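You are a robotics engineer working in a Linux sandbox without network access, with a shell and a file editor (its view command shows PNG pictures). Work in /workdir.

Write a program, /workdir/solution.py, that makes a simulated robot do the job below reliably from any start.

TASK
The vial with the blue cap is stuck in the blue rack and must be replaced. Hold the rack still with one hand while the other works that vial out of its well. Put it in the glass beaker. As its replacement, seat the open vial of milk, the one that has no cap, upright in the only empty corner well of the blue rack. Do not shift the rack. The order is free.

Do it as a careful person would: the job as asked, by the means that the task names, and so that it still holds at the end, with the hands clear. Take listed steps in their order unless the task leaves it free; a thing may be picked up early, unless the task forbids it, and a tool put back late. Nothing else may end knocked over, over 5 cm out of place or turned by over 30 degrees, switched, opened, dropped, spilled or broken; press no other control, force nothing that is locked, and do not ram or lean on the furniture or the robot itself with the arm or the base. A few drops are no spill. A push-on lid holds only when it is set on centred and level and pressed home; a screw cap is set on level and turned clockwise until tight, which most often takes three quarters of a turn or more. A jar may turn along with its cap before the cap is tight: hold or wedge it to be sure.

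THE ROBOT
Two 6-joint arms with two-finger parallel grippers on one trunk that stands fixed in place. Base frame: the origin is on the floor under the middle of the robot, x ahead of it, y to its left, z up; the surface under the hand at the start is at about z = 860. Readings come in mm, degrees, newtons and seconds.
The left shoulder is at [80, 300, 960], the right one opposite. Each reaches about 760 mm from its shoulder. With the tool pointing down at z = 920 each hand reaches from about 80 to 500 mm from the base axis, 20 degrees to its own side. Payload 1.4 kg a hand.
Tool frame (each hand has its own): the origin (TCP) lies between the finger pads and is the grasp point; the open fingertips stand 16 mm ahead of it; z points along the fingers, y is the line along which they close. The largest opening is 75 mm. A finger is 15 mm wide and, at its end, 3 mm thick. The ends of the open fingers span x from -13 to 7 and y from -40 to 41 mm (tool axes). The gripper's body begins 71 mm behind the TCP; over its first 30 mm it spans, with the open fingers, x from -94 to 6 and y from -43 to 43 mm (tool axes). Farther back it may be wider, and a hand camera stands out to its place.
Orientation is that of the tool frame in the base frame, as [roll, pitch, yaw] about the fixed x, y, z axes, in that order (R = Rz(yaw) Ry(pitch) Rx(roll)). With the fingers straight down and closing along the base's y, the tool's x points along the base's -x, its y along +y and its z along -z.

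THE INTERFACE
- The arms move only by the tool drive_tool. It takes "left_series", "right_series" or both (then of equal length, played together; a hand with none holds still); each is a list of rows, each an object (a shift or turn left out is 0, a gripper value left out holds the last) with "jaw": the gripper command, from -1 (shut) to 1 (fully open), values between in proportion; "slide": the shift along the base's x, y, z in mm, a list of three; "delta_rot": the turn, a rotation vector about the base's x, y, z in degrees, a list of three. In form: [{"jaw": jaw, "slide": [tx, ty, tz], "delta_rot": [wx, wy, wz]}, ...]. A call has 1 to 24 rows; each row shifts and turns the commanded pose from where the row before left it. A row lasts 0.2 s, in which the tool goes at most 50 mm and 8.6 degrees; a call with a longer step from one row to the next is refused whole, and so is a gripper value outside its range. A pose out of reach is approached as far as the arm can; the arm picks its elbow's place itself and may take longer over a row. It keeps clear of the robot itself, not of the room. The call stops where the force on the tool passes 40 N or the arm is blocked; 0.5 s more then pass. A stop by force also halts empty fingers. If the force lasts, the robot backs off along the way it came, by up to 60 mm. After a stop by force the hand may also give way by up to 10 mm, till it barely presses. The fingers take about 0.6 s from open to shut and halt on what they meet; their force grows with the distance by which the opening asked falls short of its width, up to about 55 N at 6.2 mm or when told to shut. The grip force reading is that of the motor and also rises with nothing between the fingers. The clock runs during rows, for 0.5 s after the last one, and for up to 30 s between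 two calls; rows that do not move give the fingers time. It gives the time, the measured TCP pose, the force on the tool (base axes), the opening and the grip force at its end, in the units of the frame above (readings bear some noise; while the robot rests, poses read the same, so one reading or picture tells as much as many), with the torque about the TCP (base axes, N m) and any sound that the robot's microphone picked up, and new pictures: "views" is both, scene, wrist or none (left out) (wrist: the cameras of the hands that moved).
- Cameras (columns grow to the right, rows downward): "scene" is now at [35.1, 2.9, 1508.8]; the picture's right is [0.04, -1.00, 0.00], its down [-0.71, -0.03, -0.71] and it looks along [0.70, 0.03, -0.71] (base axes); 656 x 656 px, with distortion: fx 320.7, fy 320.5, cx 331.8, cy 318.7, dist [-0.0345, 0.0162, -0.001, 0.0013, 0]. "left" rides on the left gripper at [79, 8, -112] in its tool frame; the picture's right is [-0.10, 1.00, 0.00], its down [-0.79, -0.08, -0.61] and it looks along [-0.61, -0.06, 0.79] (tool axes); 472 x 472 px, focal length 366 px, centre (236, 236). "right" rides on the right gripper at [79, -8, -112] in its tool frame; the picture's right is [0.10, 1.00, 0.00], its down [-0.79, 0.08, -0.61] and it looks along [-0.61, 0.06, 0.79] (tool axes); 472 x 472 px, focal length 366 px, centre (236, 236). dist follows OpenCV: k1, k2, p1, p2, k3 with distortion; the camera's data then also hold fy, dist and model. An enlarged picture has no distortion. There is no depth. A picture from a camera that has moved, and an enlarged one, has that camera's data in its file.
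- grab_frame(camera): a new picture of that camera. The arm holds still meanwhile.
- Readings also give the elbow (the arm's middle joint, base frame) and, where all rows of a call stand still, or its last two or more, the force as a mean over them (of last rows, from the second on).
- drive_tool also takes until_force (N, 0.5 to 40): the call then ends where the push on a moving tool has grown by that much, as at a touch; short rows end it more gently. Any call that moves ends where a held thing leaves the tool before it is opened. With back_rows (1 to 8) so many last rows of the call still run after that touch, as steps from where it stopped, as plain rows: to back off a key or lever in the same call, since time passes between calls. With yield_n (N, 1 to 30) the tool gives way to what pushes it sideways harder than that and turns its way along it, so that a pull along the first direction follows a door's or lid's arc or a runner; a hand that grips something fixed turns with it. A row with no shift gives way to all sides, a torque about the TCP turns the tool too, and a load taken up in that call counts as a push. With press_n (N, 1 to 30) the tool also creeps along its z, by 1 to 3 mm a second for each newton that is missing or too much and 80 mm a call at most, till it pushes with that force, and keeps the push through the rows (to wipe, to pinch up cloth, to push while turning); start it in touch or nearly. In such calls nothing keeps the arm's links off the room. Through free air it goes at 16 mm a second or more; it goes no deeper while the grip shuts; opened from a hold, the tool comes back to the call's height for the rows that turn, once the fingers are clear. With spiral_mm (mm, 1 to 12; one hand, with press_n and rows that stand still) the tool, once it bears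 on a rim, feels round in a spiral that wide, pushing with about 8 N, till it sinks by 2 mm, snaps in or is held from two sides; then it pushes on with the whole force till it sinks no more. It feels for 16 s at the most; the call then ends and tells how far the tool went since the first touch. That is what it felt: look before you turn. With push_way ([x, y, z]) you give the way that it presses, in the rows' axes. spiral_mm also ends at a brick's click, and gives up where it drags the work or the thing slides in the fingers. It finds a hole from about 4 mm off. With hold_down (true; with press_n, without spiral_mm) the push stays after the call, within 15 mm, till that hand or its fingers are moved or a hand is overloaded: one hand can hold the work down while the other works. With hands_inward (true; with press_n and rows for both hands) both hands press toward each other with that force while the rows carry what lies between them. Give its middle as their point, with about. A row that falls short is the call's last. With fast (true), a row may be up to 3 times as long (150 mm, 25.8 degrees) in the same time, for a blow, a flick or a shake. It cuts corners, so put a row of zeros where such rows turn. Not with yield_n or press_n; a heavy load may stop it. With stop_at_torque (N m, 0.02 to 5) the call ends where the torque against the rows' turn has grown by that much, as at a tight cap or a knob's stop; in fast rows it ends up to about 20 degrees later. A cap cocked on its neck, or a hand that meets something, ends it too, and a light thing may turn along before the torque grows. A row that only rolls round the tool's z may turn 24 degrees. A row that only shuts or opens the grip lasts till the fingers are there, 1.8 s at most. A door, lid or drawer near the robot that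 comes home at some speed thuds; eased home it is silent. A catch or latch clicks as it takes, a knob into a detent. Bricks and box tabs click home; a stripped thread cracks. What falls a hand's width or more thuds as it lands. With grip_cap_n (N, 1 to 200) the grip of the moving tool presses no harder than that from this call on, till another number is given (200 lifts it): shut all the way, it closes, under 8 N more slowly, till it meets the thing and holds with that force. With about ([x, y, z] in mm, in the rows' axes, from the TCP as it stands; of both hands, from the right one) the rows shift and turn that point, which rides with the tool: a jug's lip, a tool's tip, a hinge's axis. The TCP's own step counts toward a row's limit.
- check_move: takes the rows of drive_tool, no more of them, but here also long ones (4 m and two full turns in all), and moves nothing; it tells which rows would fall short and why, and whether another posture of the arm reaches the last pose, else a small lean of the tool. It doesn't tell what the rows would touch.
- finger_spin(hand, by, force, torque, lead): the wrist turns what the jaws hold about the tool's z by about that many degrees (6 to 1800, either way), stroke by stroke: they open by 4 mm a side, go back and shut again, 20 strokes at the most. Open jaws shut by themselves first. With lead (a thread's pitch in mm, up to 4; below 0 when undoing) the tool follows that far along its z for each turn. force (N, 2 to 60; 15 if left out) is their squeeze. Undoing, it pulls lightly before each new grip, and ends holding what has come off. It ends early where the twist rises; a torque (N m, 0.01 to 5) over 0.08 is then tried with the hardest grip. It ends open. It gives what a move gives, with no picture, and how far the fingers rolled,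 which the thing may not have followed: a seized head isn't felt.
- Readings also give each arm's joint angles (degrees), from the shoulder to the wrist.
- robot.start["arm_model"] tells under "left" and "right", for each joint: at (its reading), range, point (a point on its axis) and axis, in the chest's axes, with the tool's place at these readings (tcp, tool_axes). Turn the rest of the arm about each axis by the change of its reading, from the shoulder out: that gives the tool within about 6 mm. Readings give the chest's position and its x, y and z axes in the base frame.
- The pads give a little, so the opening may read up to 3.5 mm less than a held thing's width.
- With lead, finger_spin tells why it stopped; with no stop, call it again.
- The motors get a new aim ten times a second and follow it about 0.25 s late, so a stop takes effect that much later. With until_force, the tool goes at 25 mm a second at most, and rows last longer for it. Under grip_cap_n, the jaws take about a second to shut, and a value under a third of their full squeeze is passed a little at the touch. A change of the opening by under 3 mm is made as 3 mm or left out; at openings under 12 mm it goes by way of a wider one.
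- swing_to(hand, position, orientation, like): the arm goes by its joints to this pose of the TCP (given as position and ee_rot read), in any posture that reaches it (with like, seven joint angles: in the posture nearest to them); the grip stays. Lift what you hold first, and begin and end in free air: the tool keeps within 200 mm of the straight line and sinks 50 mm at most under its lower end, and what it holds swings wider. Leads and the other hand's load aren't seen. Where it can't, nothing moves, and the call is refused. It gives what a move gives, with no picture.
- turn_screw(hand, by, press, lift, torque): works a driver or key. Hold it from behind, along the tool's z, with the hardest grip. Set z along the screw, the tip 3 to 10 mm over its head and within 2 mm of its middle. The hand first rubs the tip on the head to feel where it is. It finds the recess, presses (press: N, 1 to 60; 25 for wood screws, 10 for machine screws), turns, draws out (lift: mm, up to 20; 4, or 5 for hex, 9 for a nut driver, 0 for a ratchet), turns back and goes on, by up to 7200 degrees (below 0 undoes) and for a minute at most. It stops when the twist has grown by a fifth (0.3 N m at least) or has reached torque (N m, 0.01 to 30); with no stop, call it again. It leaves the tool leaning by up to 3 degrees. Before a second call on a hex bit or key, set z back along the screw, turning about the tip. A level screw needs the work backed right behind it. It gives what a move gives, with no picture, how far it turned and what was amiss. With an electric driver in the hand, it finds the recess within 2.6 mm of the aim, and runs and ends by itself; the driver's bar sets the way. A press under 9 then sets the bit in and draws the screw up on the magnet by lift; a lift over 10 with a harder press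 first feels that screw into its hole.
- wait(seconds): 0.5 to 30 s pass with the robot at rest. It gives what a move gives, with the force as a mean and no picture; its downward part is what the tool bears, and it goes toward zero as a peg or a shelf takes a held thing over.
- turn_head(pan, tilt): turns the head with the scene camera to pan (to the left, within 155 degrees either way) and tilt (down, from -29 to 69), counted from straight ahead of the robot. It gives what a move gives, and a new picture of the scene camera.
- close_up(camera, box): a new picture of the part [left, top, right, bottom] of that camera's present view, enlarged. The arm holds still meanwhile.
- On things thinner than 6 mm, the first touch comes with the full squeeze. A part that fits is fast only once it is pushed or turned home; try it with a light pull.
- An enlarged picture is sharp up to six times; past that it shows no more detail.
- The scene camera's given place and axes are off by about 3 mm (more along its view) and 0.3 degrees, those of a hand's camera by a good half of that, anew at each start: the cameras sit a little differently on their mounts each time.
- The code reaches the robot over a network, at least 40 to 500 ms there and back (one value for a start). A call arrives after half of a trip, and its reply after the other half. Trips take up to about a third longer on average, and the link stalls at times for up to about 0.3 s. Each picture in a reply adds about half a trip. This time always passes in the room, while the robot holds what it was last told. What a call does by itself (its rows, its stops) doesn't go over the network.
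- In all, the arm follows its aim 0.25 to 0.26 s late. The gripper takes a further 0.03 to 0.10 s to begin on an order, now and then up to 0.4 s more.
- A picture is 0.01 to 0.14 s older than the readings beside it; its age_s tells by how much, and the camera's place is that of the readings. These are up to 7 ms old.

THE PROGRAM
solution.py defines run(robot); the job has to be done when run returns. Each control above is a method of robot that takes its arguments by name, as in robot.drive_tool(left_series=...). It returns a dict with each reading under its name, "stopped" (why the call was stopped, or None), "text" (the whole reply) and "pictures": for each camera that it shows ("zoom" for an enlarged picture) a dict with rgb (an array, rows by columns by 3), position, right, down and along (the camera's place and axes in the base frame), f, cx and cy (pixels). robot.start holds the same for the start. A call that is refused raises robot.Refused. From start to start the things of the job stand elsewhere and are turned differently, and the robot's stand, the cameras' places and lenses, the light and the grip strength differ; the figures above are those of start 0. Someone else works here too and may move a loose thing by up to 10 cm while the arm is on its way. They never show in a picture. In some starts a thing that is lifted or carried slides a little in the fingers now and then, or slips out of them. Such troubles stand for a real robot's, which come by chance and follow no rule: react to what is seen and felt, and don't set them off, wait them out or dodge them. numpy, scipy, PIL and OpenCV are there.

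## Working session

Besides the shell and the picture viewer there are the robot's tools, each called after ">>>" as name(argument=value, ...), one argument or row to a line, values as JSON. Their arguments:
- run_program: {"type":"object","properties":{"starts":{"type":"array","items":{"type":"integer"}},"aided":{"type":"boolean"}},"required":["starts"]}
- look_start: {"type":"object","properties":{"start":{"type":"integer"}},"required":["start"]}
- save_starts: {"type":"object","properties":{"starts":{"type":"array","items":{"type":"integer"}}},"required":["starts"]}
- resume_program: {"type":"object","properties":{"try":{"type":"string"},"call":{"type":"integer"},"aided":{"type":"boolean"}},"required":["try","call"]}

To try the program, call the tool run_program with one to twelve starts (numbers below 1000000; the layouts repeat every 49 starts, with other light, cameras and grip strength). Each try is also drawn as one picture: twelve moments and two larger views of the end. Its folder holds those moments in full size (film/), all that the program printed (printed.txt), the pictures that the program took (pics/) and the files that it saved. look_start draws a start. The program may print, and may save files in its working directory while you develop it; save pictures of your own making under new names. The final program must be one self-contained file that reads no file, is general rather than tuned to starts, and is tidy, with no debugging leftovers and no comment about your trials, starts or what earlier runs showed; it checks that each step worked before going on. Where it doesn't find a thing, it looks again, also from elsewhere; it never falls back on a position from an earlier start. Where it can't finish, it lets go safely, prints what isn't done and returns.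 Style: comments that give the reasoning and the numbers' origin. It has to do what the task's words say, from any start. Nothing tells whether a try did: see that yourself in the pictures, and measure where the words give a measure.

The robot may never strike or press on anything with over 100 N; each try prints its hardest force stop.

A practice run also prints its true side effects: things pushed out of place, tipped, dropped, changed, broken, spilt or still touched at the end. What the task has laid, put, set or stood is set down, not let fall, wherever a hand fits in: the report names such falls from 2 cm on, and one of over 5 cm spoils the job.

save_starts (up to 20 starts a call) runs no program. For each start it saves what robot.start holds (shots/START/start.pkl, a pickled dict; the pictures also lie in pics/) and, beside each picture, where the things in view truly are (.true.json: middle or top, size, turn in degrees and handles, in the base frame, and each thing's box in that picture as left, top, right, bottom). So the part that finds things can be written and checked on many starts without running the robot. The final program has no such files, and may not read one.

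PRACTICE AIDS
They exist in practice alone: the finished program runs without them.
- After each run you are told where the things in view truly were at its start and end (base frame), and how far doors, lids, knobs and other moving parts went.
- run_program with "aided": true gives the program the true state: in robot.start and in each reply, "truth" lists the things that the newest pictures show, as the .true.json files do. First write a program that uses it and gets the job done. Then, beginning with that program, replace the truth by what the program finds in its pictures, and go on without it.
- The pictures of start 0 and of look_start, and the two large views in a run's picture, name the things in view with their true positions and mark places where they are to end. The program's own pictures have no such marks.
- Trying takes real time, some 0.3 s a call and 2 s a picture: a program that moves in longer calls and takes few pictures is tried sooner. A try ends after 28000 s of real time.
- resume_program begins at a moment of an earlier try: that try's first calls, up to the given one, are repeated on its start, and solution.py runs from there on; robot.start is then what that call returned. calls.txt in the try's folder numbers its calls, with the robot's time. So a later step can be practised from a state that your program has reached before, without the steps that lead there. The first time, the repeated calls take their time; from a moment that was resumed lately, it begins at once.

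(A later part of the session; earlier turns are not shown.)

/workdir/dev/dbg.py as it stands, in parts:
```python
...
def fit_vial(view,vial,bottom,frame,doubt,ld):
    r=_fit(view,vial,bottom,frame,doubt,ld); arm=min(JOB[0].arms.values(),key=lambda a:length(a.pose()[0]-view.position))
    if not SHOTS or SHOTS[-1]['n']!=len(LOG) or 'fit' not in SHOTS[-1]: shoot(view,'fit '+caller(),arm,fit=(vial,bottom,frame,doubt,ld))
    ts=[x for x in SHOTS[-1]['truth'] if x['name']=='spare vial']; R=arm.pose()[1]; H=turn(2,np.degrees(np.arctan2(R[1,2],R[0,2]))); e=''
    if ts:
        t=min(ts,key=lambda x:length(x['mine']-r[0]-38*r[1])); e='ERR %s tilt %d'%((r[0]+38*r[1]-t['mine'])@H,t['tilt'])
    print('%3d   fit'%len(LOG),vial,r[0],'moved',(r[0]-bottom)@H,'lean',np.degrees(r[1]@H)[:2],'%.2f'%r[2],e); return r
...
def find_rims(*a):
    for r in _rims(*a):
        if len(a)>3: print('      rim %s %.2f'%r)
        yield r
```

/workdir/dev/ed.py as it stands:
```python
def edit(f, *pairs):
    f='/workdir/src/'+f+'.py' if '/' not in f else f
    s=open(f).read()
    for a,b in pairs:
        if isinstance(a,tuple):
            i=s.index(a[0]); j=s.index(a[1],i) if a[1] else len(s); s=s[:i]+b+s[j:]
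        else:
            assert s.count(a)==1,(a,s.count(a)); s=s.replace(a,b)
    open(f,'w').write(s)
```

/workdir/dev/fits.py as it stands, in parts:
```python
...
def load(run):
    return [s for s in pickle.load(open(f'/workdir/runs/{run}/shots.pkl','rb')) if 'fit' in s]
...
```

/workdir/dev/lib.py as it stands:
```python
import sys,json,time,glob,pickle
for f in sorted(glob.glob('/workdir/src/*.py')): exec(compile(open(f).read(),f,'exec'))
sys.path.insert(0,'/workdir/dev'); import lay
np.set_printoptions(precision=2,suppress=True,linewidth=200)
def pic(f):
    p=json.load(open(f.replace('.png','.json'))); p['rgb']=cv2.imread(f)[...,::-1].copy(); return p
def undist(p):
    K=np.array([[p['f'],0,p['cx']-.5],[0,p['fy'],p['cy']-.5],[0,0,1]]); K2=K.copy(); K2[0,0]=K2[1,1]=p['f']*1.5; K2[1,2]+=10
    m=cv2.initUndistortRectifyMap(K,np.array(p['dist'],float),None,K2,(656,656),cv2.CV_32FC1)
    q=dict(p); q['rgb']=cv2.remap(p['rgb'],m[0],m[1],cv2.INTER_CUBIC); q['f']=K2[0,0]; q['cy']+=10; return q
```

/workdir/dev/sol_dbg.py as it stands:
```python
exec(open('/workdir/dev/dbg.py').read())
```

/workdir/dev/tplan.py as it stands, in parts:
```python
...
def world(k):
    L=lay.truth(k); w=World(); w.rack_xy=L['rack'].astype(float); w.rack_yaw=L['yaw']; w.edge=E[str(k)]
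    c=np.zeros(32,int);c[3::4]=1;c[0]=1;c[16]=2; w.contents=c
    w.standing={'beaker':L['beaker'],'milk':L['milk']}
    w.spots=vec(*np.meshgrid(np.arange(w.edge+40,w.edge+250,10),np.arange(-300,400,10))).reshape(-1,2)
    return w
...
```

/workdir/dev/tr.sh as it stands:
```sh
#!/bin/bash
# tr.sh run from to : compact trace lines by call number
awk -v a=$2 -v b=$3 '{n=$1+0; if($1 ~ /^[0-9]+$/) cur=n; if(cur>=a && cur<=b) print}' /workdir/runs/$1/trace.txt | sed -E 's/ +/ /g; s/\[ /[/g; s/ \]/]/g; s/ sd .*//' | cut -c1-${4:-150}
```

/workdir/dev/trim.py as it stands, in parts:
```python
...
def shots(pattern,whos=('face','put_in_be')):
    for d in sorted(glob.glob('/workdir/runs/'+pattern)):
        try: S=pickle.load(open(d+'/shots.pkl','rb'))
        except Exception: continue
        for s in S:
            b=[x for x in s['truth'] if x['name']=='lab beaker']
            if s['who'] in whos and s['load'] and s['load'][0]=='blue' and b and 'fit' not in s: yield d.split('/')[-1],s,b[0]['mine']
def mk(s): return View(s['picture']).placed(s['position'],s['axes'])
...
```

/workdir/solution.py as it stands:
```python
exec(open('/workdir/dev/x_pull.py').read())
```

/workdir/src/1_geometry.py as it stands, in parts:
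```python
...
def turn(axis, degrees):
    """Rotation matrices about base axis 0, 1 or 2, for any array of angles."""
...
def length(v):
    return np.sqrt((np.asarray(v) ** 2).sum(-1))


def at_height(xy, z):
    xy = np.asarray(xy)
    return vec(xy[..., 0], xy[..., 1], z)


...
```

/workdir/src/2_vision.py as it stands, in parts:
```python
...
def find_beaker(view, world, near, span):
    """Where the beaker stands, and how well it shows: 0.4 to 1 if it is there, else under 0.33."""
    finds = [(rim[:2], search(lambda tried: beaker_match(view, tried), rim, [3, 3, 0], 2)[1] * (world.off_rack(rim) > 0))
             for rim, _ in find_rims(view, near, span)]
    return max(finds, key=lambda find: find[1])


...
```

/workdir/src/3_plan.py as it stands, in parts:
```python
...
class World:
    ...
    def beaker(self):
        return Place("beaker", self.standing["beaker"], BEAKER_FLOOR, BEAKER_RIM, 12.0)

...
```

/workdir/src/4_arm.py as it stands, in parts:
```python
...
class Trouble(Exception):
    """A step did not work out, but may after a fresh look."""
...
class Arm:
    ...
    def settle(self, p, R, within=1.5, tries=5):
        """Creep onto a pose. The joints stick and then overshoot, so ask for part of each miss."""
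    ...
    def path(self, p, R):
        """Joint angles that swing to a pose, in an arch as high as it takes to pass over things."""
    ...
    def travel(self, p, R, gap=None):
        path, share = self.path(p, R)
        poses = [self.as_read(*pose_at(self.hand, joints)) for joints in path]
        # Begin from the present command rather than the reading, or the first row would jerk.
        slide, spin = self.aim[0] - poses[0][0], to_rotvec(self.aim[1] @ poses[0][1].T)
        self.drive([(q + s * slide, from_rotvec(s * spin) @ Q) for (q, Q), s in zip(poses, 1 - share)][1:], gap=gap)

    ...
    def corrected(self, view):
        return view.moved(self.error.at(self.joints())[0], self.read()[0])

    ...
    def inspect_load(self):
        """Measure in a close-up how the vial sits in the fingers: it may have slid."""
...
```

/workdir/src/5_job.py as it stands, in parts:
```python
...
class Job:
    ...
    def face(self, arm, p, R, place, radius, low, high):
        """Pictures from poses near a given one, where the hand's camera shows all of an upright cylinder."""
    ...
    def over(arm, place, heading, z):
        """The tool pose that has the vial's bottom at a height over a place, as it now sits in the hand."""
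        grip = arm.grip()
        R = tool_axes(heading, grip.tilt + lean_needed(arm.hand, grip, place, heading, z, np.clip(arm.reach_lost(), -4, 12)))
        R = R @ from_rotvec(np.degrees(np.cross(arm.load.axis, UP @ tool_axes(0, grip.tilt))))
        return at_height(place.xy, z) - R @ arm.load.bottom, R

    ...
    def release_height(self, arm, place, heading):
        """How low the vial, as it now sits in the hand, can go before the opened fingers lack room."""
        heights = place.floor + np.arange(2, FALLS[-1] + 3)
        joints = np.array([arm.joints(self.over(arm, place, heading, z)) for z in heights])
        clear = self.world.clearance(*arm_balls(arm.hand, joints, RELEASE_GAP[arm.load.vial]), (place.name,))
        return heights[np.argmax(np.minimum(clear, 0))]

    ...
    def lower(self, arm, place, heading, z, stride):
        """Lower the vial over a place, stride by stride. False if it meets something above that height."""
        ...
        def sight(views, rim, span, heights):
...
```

View /workdir/dev/a.png

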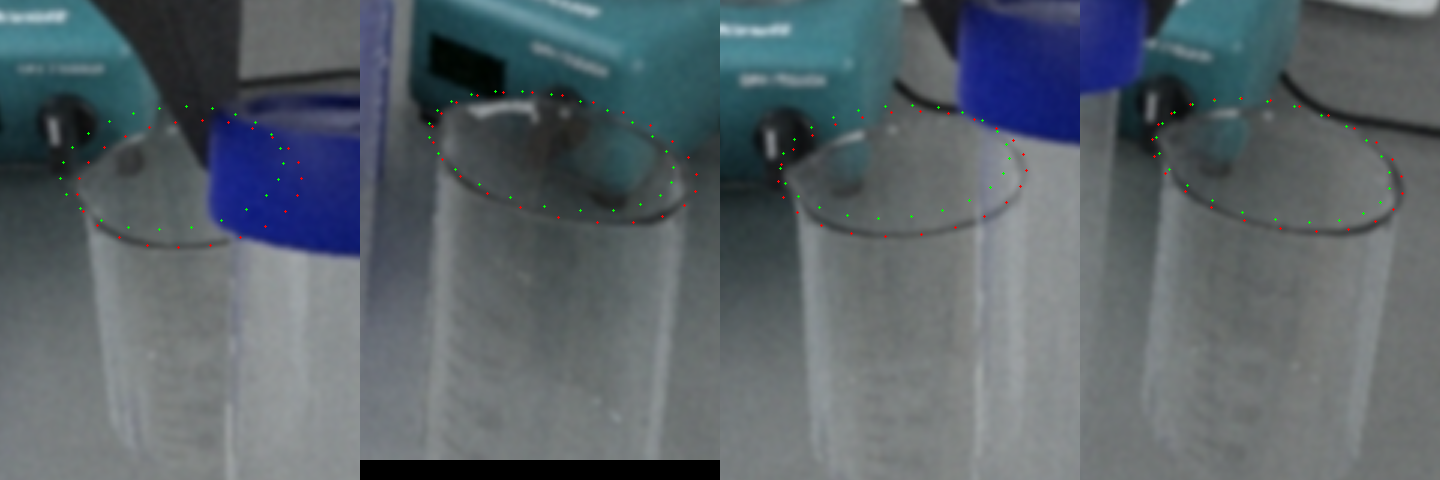

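```bash
cd /workdir/dev; cat > trim2.py <<'EOF'
from trim import *
np.set_printoptions(precision=0)
class W:
    def off_rack(self,p): return 1
rows=[]
for d in sorted(glob.glob('/workdir/runs/02[1-5]_*')):
    try: S=pickle.load(open(d+'/shots.pkl','rb'))
    except Exception: continue
    for i,s in enumerate(S):
        b=[x for x in s['truth'] if x['name']=='lab beaker']
        if not(s['who']=='face' and s['load'] and b): continue
        nx=[t for t in S[i:] if 'fit' in t and t['load'] and 'put_in' in t['who']]
        if not nx: continue
        t=nx[0]; vs=[x for x in t['truth'] if x['name']=='spare vial']
        if not vs: continue
        bo,ax,_=fit_vial(mk(t),*t['fit']); tv=min(vs,key=lambda x:length(x['mine']-bo-38*ax)); ev=bo+38*ax-tv['mine']
        R=t['pose'][1]; H=turn(2,np.degrees(np.arctan2(R[1,2],R[0,2])))
        v=mk(s); near=s['standing']['beaker']; tr=at_height(b[0]['mine'][:2],955)+ev
        o=[]
        for hs in (np.arange(-10,11,2.),(0.,)):
            f,sh=next(find_rims(v,near,30,hs)); o.append(((f-tr)@H,sh))
        xy,sc=find_beaker(v,W(),near,30); o.append(((at_height(xy,955)-tr)@H,sc))
        o.append(((at_height(near,955)-tr)@H,0))
        rows.append(o); print(d[-12:],s['n'],' | '.join('%s %.2f'%x for x in o))
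E=np.array([[x[0] for x in o] for o in rows]); np.set_printoptions(precision=1); print(np.median(E,0)); print(E.std(0))
EOF
python trim2.py
```

```text
/021_start15 84 [-1. -0. -5.] 0.61 | [-12.  -0.   1.] 0.50 | [-12.  -0.   1.] 0.58 | [-8.  9.  1.] 0.00
/021_start16 90 [ 1. -2.  1.] 0.49 | [-1. -2.  2.] 0.49 | [-1. -2.  2.] 0.62 | [-2. -1.  2.] 0.00
/021_start17 45 [ 2. -4. -8.] 0.40 | [-10.  -1.  -2.] 0.33 | [-10.  -1.  -2.] 0.48 | [-3.  0. -2.] 0.00
/021_start25 91 [-10.  -6.   7.] 0.46 | [-4. -6.  2.] 0.42 | [-4. -6.  2.] 0.55 | [-1. -4.  2.] 0.00
/021_start36 95 [-16.  -5.  10.] 0.37 | [-6. -4.  2.] 0.36 | [-6. -4.  2.] 0.58 | [-3. -6.  2.] 0.00
/021_start38 46 [-5. -3. -4.] 0.64 | [-9. -3. -1.] 0.58 | [-9. -3. -1.] 0.64 | [-4.  3. -1.] 0.00
/023_start55 91 [ 6. -3. -6.] 0.36 | [-8. -3.  4.] 0.34 | [-8. -3.  4.] 0.34 | [-7. -1.  4.] 0.00
/023_start61 96 [-2. -4. -6.] 0.58 | [-13.  -5.   2.] 0.54 | [-13.  -5.   2.] 0.63 | [-6. -5.  2.] 0.00
/024_start61 95 [-1. -4. -7.] 0.59 | [-13.  -5.   2.] 0.52 | [-13.  -5.   2.] 0.59 | [-7. -5.  2.] 0.00
/024_start62 46 [-17.  -5.   2.] 0.51 | [-14.  -5.   0.] 0.50 | [-14.  -5.   0.] 0.57 | [-7.  3.  0.] 0.00
/024_start63 49 [ 1. -3. -6.] 0.44 | [-12.  -4.   3.] 0.39 | [-12.  -4.   3.] 0.38 | [-5. -2.  3.] 0.00
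/024_start72 87 [  4. -10.  -8.] 0.68 | [ -3. -11.  -4.] 0.58 | [ -3. -11.  -4.] 0.45 | [ 6. -5. -4.] 0.00
/024_start72 103 [ -9.  24. -11.] 0.60 | [-19.  22.  -4.] 0.46 | [-19.  22.  -4.] 0.43 | [ 4. -5. -4.] 0.00
/024_start72 121 [-10.  14. -12.] 0.74 | [-21.  12.  -5.] 0.53 | [-21.  12.  -5.] 0.46 | [ 5.  5. -5.] 0.00
/024_start72 140 [-8. 13.  1.] 0.39 | [ 7. 16. -6.] 0.33 | [ 7. 16. -6.] 0.46 | [ -0. -13.  -6.] 0.00
/024_start75 87 [2. 0. 1.] 0.56 | [-5. -0.  6.] 0.51 | [-5. -0.  6.] 0.45 | [-2.  1.  6.] 0.00
/024_start76 48 [-2. -0.  2.] 0.74 | [ 1. -1. -1.] 0.72 | [ 1. -1. -1.] 0.73 | [-6.  7. -1.] 0.00
/024_start92 84 [ 2. -8. -6.] 0.46 | [-9. -9.  1.] 0.40 | [-9. -9.  1.] 0.48 | [-10.   1.   1.] 0.00
/024_start93 85 [ 2. -5.  3.] 0.53 | [ 0. -5.  4.] 0.52 | [ 0. -5.  4.] 0.49 | [ 7. -4.  4.] 0.00
/024_start93 101 [ 2. 15. -6.] 0.56 | [-12.  14.   5.] 0.41 | [-12.  14.   5.] 0.47 | [ 3. -9.  5.] 0.00
025_start102 88 [ 4. -0. -5.] 0.54 | [-13.  -5.   4.] 0.41 | [-13.  -5.   4.] 0.53 | [-3.  6.  4.] 0.00
025_start105 50 [ 1. -9. -6.] 0.44 | [-18. -10.   4.] 0.38 | [-26. -14.   4.] 0.39 | [-5. -6.  4.] 0.00
025_start107 45 [ 176.  -92. -122.] 0.39 | [ 177.  -92. -123.] 0.39 | [ 177.  -92. -123.] 0.48 | [ 172.  -95. -123.] 0.00
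025_start109 45 [-6.  0.  0.] 0.21 | [-9.  0.  3.] 0.20 | [-9.  0.  3.] 0.25 | [0. 3. 3.] 0.00
025_start109 47 [-20.  -4.  13.] 0.27 | [0. 8. 3.] 0.21 | [-3.  1.  3.] 0.46 | [0. 3. 3.] 0.00
025_start109 49 [-25.   6.  13.] 0.34 | [-9.  2.  3.] 0.35 | [-9.  2.  3.] 0.42 | [0. 3. 3.] 0.00
025_start109 67 [-21.   1.  13.] 0.43 | [-5.  3.  2.] 0.38 | [-5.  3.  2.] 0.38 | [-1.  6.  2.] 0.00
025_start116 89 [-12.  -4.   9.] 0.56 | [-4. -1.  3.] 0.48 | [-4. -1.  3.] 0.58 | [-2.  4.  3.] 0.00
025_start117 92 [-21.  -6.   9.] 0.48 | [-15.  -7.   5.] 0.44 | [-15.  -7.   5.] 0.49 | [-4. -4.  5.] 0.00
025_start118 47 [ -7. -10.   3.] 0.45 | [-8. -9.  3.] 0.45 | [-8. -9.  3.] 0.62 | [-2. -3.  3.] 0.00
025_start120 89 [-0. -5. -7.] 0.39 | [-20.  -7.   2.] 0.25 | [-20.  -7.   2.] 0.40 | [-3. -3.  2.] 0.00
[[-2.2 -3.6 -3.9]
 [-8.7 -3.4  2.4]
 [-8.7 -3.4  2.4]
 [-2.3 -1.3  2.4]]
[[33.1 17.8 22.7]
 [33.4 17.9 22.1]
 [33.6 17.8 22.1]
 [31.1 17.4 22.1]]
```

```bash
cd /workdir/dev; cat > trim3.py <<'EOF'
from trim import *
np.set_printoptions(precision=0)
rows=[]
for d in sorted(glob.glob('/workdir/runs/02[1-5]_*')):
    if '107' in d: continue
    try: S=pickle.load(open(d+'/shots.pkl','rb'))
    except Exception: continue
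    for i,s in enumerate(S[:-1]):
        b=[x for x in s['truth'] if x['name']=='lab beaker']; t=S[i+1]
        if not(s['who']=='put_in_be' and 'fit' not in s and s['load'] and b and 'fit' in t and t['n']==s['n']+1): continue
        vs=[x for x in t['truth'] if x['name']=='spare vial']
        if not vs: continue
        bo,ax,_=fit_vial(mk(t),*t['fit']); tv=min(vs,key=lambda x:length(x['mine']-bo-38*ax)); ev=bo+38*ax-tv['mine']
        R=t['pose'][1]; H=turn(2,np.degrees(np.arctan2(R[1,2],R[0,2])))
        v=mk(s); near=s['standing']['beaker']; tr=at_height(b[0]['mine'][:2],955)+ev
        o=[]
        for hs in (np.arange(-10,11,2.),np.arange(-3,4,2.),(0.,),(-3.,)):
            f,sh=next(find_rims(v,near,18,hs)); o.append(((f-tr)@H,sh))
        rows.append(o); print(d[-12:],s['n'],' | '.join('%s %.2f'%x for x in o), ev@H)
E=np.array([[x[0] for x in o] for o in rows]); np.set_printoptions(precision=1); print(np.median(E,0)); print(E.std(0))
EOF
python trim3.py
```

```text
/021_start15 93 [-3.  1. -1.] 0.55 | [-3.  1. -1.] 0.55 | [-10.   3.   3.] 0.39 | [-4.  1. -0.] 0.51 [ 4. -7. -3.]
/021_start16 99 [-2. -2.  2.] 0.52 | [-2. -2.  2.] 0.52 | [-2. -2.  2.] 0.52 | [ 2.  0. -1.] 0.44 [ 0. -3. -2.]
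/021_start17 54 [-1. -1. -1.] 0.61 | [ 0. -2. -1.] 0.61 | [ 2. -1. -2.] 0.52 | [ 9.  1. -5.] 0.26 [-1. -3.  2.]
/021_start25 99 [-4. -0.  4.] 0.51 | [-4. -0.  4.] 0.51 | [-1. -0.  1.] 0.42 | [ 4.  4. -2.] 0.37 [ 3.  2. -1.]
/021_start36 104 [-6. -1.  2.] 0.46 | [-7. -1.  2.] 0.47 | [-6. -1.  2.] 0.47 | [-1. -2. -1.] 0.46 [ 1. -2. -2.]
/021_start38 54 [ 0. -1. -0.] 0.69 | [ 0. -1. -0.] 0.69 | [-1. -1. -0.] 0.67 | [ 9.  3. -3.] 0.27 [ 1. -5.  0.]
/023_start55 100 [-3. -1.  0.] 0.50 | [-3. -1.  0.] 0.50 | [-7.  0.  3.] 0.47 | [-3. -1.  0.] 0.50 [ 3. -1. -3.]
/023_start61 105 [-2.  0. -0.] 0.55 | [-2.  0. -0.] 0.55 | [-6.  1.  2.] 0.45 | [-2.  0. -1.] 0.54 [ 4.  2. -2.]
/024_start61 105 [-2.  0. -1.] 0.54 | [-2.  0. -1.] 0.54 | [-6.  1.  2.] 0.43 | [-2.  0. -1.] 0.54 [ 4.  3. -2.]
/024_start62 56 [-5. -3. -2.] 0.48 | [-5. -3. -2.] 0.48 | [-9. -2.  0.] 0.37 | [-4. -3. -3.] 0.44 [ 2. -2. -0.]
/024_start63 59 [-1.  0. -0.] 0.53 | [-0.  0. -1.] 0.53 | [-8.  2.  3.] 0.29 | [-1.  0. -0.] 0.53 [ 1.  1. -3.]
/024_start72 149 [-1. -1. -3.] 0.56 | [-1. -1. -3.] 0.56 | [ 5.  2. -5.] 0.36 | [13.  3. -8.] 0.27 [-7.  9.  5.]
/024_start75 96 [ 1. -1. -0.] 0.78 | [ 1. -1. -0.] 0.78 | [-5.  1.  5.] 0.47 | [-2. -1.  2.] 0.70 [ 4. -6. -5.]
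/024_start76 56 [-3. -0.  1.] 0.67 | [-2. -0.  1.] 0.67 | [-1. -0.  0.] 0.64 | [ 1. -1. -3.] 0.51 [ 4. -6. -0.]
/024_start92 94 [-0.  0. -0.] 0.50 | [-0.  0. -0.] 0.50 | [-5.  1.  1.] 0.42 | [ 1.  0. -2.] 0.42 [ 5.  1. -1.]
/024_start93 110 [-0.  1.  1.] 0.63 | [-0.  1.  1.] 0.63 | [-4. -0.  4.] 0.48 | [-1.  1.  1.] 0.62 [-5.  9. -4.]
025_start102 97 [-2. -2. -1.] 0.69 | [-2. -2. -1.] 0.69 | [-9.  3.  3.] 0.21 | [-4. -2.  0.] 0.51 [-3. -4. -3.]
025_start105 60 [ 9. -4. -4.] 0.39 | [-8. -0.  0.] 0.26 | [-12. -22.   3.] 0.17 | [-8. -0.  0.] 0.26 [ 7.  2. -3.]
025_start109 77 [-4. -2.  2.] 0.48 | [-6. -2.  3.] 0.48 | [-3. -2.  2.] 0.48 | [ 2. -2. -1.] 0.43 [-1. -6. -2.]
025_start116 98 [-5. -0.  4.] 0.52 | [-5. -0.  4.] 0.52 | [-3.  1.  2.] 0.48 | [ 2.  3. -1.] 0.47 [-1. -4. -2.]
025_start117 101 [-2. -1. -0.] 0.50 | [-1. -1. -0.] 0.50 | [-11.  -3.   5.] 0.32 | [-6. -1.  2.] 0.41 [ 2.  1. -5.]
025_start118 55 [-2. -2.  0.] 0.63 | [-2. -2.  0.] 0.63 | [-9. -1.  4.] 0.37 | [-3. -2.  1.] 0.60 [ 4. -1. -4.]
025_start120 98 [-1. -1. -0.] 0.68 | [-1. -1. -0.] 0.68 | [-5. -1.  2.] 0.49 | [ 2. -2. -1.] 0.60 [ 5.  1. -2.]
[[-1.8 -1.  -0.3]
 [-2.  -1.  -0.3]
 [-5.3 -0.3  2.3]
 [-1.1  0.2 -0.7]]
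[[2.9 1.2 1.9]
 [2.2 1.  1.6]
 [4.1 4.8 2.2]
 [4.8 1.8 2.2]]
```

```bash
cd /workdir/dev; cat > e1.py <<'EOF'
from ed import edit
edit('5_job',(("""        def sight(views, rim, span, heights):""","""        arm.inspect_load()
        z = self.release_height(arm, place, heading) + rim[2]"""),"""        def sight(views, span, heights):
            for view in views:
                found, share = next(find_rims(view, place.xy, span, np.arange(-heights, heights + 1, 2.0) - 2))
                if share > 0.28:
                    return view.position, found
            raise Trouble("the beaker is not where it was")

        # From afar the rim's height and distance are easily confused: take only its direction, to
        # the height at which its dark line shows, and weigh that evenly with the head's measurement.
        eye, rim = sight(self.face(arm, *self.over(arm, place, heading, CARRY_HEIGHT), place, BEAKER_R + 6, BEAKER_RIM, BEAKER_RIM), 30, 10)
        seen = (eye + (rim - eye) * (BEAKER_RIM - 4 - eye[2]) / (rim - eye)[2])[:2]
        if length(seen - place.xy) > 22:
            raise Trouble("the beaker is not where it was")
        place = self.world.beaker((seen + place.xy) / 2)
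        arm.travel(*self.over(arm, place, heading, CARRY_HEIGHT))
        arm.inspect_load()
        arm.settle(*self.over(arm, place, heading, BEAKER_RIM + 6), within=4)
        if not self.lower(arm, place, heading, BEAKER_RIM - 30, 9):
            raise Trouble("the blue-capped vial did not go into the beaker")
        rim = sight([arm.corrected(arm.view())], 16, 6)[1]
        place = self.world.beaker(rim[:2] + 2 * turn(2, heading)[:2, 0])     # from close by it looks 2 mm too near
"""))
edit('3_plan',("""    def beaker(self):
        return""","""    def beaker(self, xy=None):
        \"\"\"The beaker as a place; with xy, after noting that it stands there.\"\"\"
        if xy is not None:
            self.standing["beaker"] = xy
        return"""))
EOF
python e1.py; cd ..; cp dev/sol_dbg.py solution.py; grep -n "def put_in_beaker" -A42 src/5_job.py | tail -22; dev/tr.sh 025_start105 48 72 140
```

```text
376-        rim = sight([arm.corrected(arm.view())], 16, 6)[1]
377-        place = self.world.beaker(rim[:2] + 2 * turn(2, heading)[:2, 0])     # from close by it looks 2 mm too near
378-        arm.inspect_load()
379-        z = self.release_height(arm, place, heading) + rim[2] - BEAKER_RIM
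380-        self.lower(arm, place, heading, z + 12, 10)
381-        self.lower(arm, place, heading, z, 4)
382-        arm.view()  #DBG
383-        arm.load, self.world.standing["blue"] = None, place.xy
384-        for gap in (RELEASE_GAP["blue"], RELEASE_GAP["blue"] - 4):
385-            arm.drive([], gap=gap, rest=2)
386-            arm.shift(34 * UP, pace=4)
387-            found, share = next(find_rims(arm.corrected(arm.view()), rim[:2], 14, rim[2] - BEAKER_RIM + np.arange(-6, 27, 2.0)))
388-            if share < 0.2 or found[2] < rim[2] + 9:
389-                break
390-            arm.shift(-34 * UP, pace=4)     # the fingers have wedged in the rim and taken the beaker along
391-        self.back_off(arm)
392-
393-    def seat(self, arm, place, heading):
394-        """Lower the milk into its well, which leaves it 1.5 mm of play, as far as the fingers allow."""
395-        self.calibrate(arm, *self.over(arm, place, heading, CARRY_HEIGHT))
396-        arm.inspect_load()
397-        arm.travel(*self.over(arm, place, heading, CARRY_HEIGHT))
 49 89.9 R face [510.7 -293.7 1081.3] b[489.8 -297.6 999.1] lag [4.1 -0.2 -4.2] [-0.1 0.2 -0.2] F [4 1 2] gap 39.6 50
 50 view face TRUE vial[496.9 -294. 1001.] t20 beaker[691.9 -289.] vial[589.9 -104. 860.] t0
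 rim [700.2 -294.8 944.7] 0.44
 51 94.4 R put_in_be [692.1 -298.6 1066.1] b[699.4 -296.4 981.5] lag [-3.2 -1.5 0.6] [-0. 0.4 0.4] F [-8 0 -3] gap 39.6 52
 52 fit blue [700.8 -297.2 982.1] moved [1.5 -0.8 0.6] lean [-0.6 0.4] 0.43 ERR [7.6 3. -3.9] tilt 1
 53 96.7 R put_in_be [696.3 -296.6 1049.8] b[705.4 -294.9 965.8] lag [-1. -0.9 4.6] [0. -0.2 0.2] F [-1 -2 1] gap 39.6 51
 54 98.5 R put_in_be [695.4 -297.1 1037.2] b[703.5 -295.4 953.2] lag [-1.3 -1.3 1.9] [-0. -0. 0.2] F [-2 0 -1] gap 39.6 51
 55 99.8 R lower [695.7 -296.1 1029.4] b[703.6 -294.4 945.4] lag [-0.9 -0.5 3.1] [-0.1 0. 0.3] F [1 0 2] gap 39.6 51
 56 101.2 R lower [695.6 -295.9 1019.7] b[703.5 -293.7 935.6] lag [-0.8 -0. 2.4] [0.2 0. 0.2] F [3 0 3] gap 39.6 51
 57 102.6 R lower [695.8 -296.6 1011.6] b[703.8 -294.4 927.5] lag [-0.5 -0.3 3.3] [0.4 -0. 0.1] F [9 0 4] gap 39.6 51
 58 104.0 R lower [694. -296.4 1000.4] b[701.4 -294.5 916.3] lag [-2. -0. 1.1] [0.3 0.3 0.1] F [4 -1 1] gap 39.6 51
 59 105.2 R lower [694.5 -296.9 1000.] b[702. -295. 915.9] lag [-2.2 -0.4 3.3] [0.4 0.5 0.1] F [-1 0 1] gap 39.6 51
 60 view put_in_be TRUE vial[694.9 -297. 919.] t2 beaker[691.9 -289.] vial[589.9 -104. 860.] t0
 rim [709. -290.9 947.8] 0.42
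 61 fit blue [702.8 -294.7 916.] moved [0.8 0.2 0.1] lean [-0.7 -0.4] 0.39 ERR [7.4 2. -3.] tilt 2
 62 108.5 R lower [699.6 -295.4 985.3] b[707.3 -293.5 901.2] lag [-3.2 -1.6 -1.4] [0.5 0.4 0.] F [-10 0 -2] gap 39.6 51
 63 110.0 R lower [702.9 -293.7 980.5] b[711. -291.9 896.5] lag [-3. -1.8 3.8] [0.6 -0.1 0.1] F [-7 -1 0] gap 39.6 51
 64 111.6 R lower [705.5 -291.2 972.8] b[713.8 -289.6 888.8] lag [-1.5 -0.1 6.] [0.6 -0.5 0.2] F [-8 0 0] gap 39.6 51
 65 113.0 R lower [706.5 -291.8 969.4] b[715. -290.3 885.4] lag [-0. 0.1 10.5] [0.5 -1.1 0.2] F [-2 0 2] gap 39.6 51
 66 114.2 R lower [707.3 -291.7 969.5] b[716.3 -290.2 885.6] lag [1.8 0.5 15.1] [0.5 -1.9 0.3] F [1 1 3] gap 39.6 51
 67 115.6 R lower [708.5 -293.2 969.2] b[717.5 -292. 885.2] lag [4.5 -0.5 19.4] [0.3 -2.7 0.1] F [0 0 3] gap 39.6 51
 68 116.8 R lower [708.4 -292. 968.8] b[717.6 -290.8 884.8] lag [6.6 0.2 23.2] [0.1 -3.6 0.] F [-1 0 3] gap 39.6 52
 69 118.0 R lower [708.7 -292.6 968.3] b[718. -291.4 884.3] lag [9.1 -0.1 26.5] [0. -4.4 -0.1] F [-10 0 1] gap 39.6 51
 70 119.2 R lower [708.8 -292.5 968.5] b[718.1 -291.4 884.6] lag [11.4 -0.1 30.5] [-0.2 -5.3 -0.1] F [2 0 4] gap 39.6 52
 71 120.3 R lower [708.6 -293.5 968.4] b[717.8 -292.2 884.5] lag [13.6 -1.2 34.3] [-0.2 -6.1 -0.2] F [0 0 3] gap 39.6 51
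 72 view put_in_be TRUE vial[709.9 -292. 889.] t1 beaker[694.9 -290.] vial[589.9 -104. 860.] t0
```

```bash
cd /workdir/dev; cat > e1.py <<'EOF'
from ed import edit
edit('5_job',("""max(now - stride, z - 1))
""","""max(now - np.clip(0.6 * (now - z), 4, stride), z - 1))
"""),("""        z = self.release_height(arm, place, heading) + rim[2] - BEAKER_RIM
        self.lower(arm, place, heading, z + 12, 10)
        self.lower(arm, place, heading, z, 4)
""","""        self.lower(arm, place, heading, self.release_height(arm, place, heading) + rim[2] - BEAKER_RIM, 10)
"""),("""        z = self.release_height(arm, place, heading)
        self.lower(arm, place, heading, z + 10, 8)
        self.lower(arm, place, heading, z, 4)
""","""        self.lower(arm, place, heading, self.release_height(arm, place, heading), 8)
"""))
EOF
python e1.py; cd ..; python -c "
import sys; sys.path.insert(0,'dev'); import lib"
```

```text
(no output)
```

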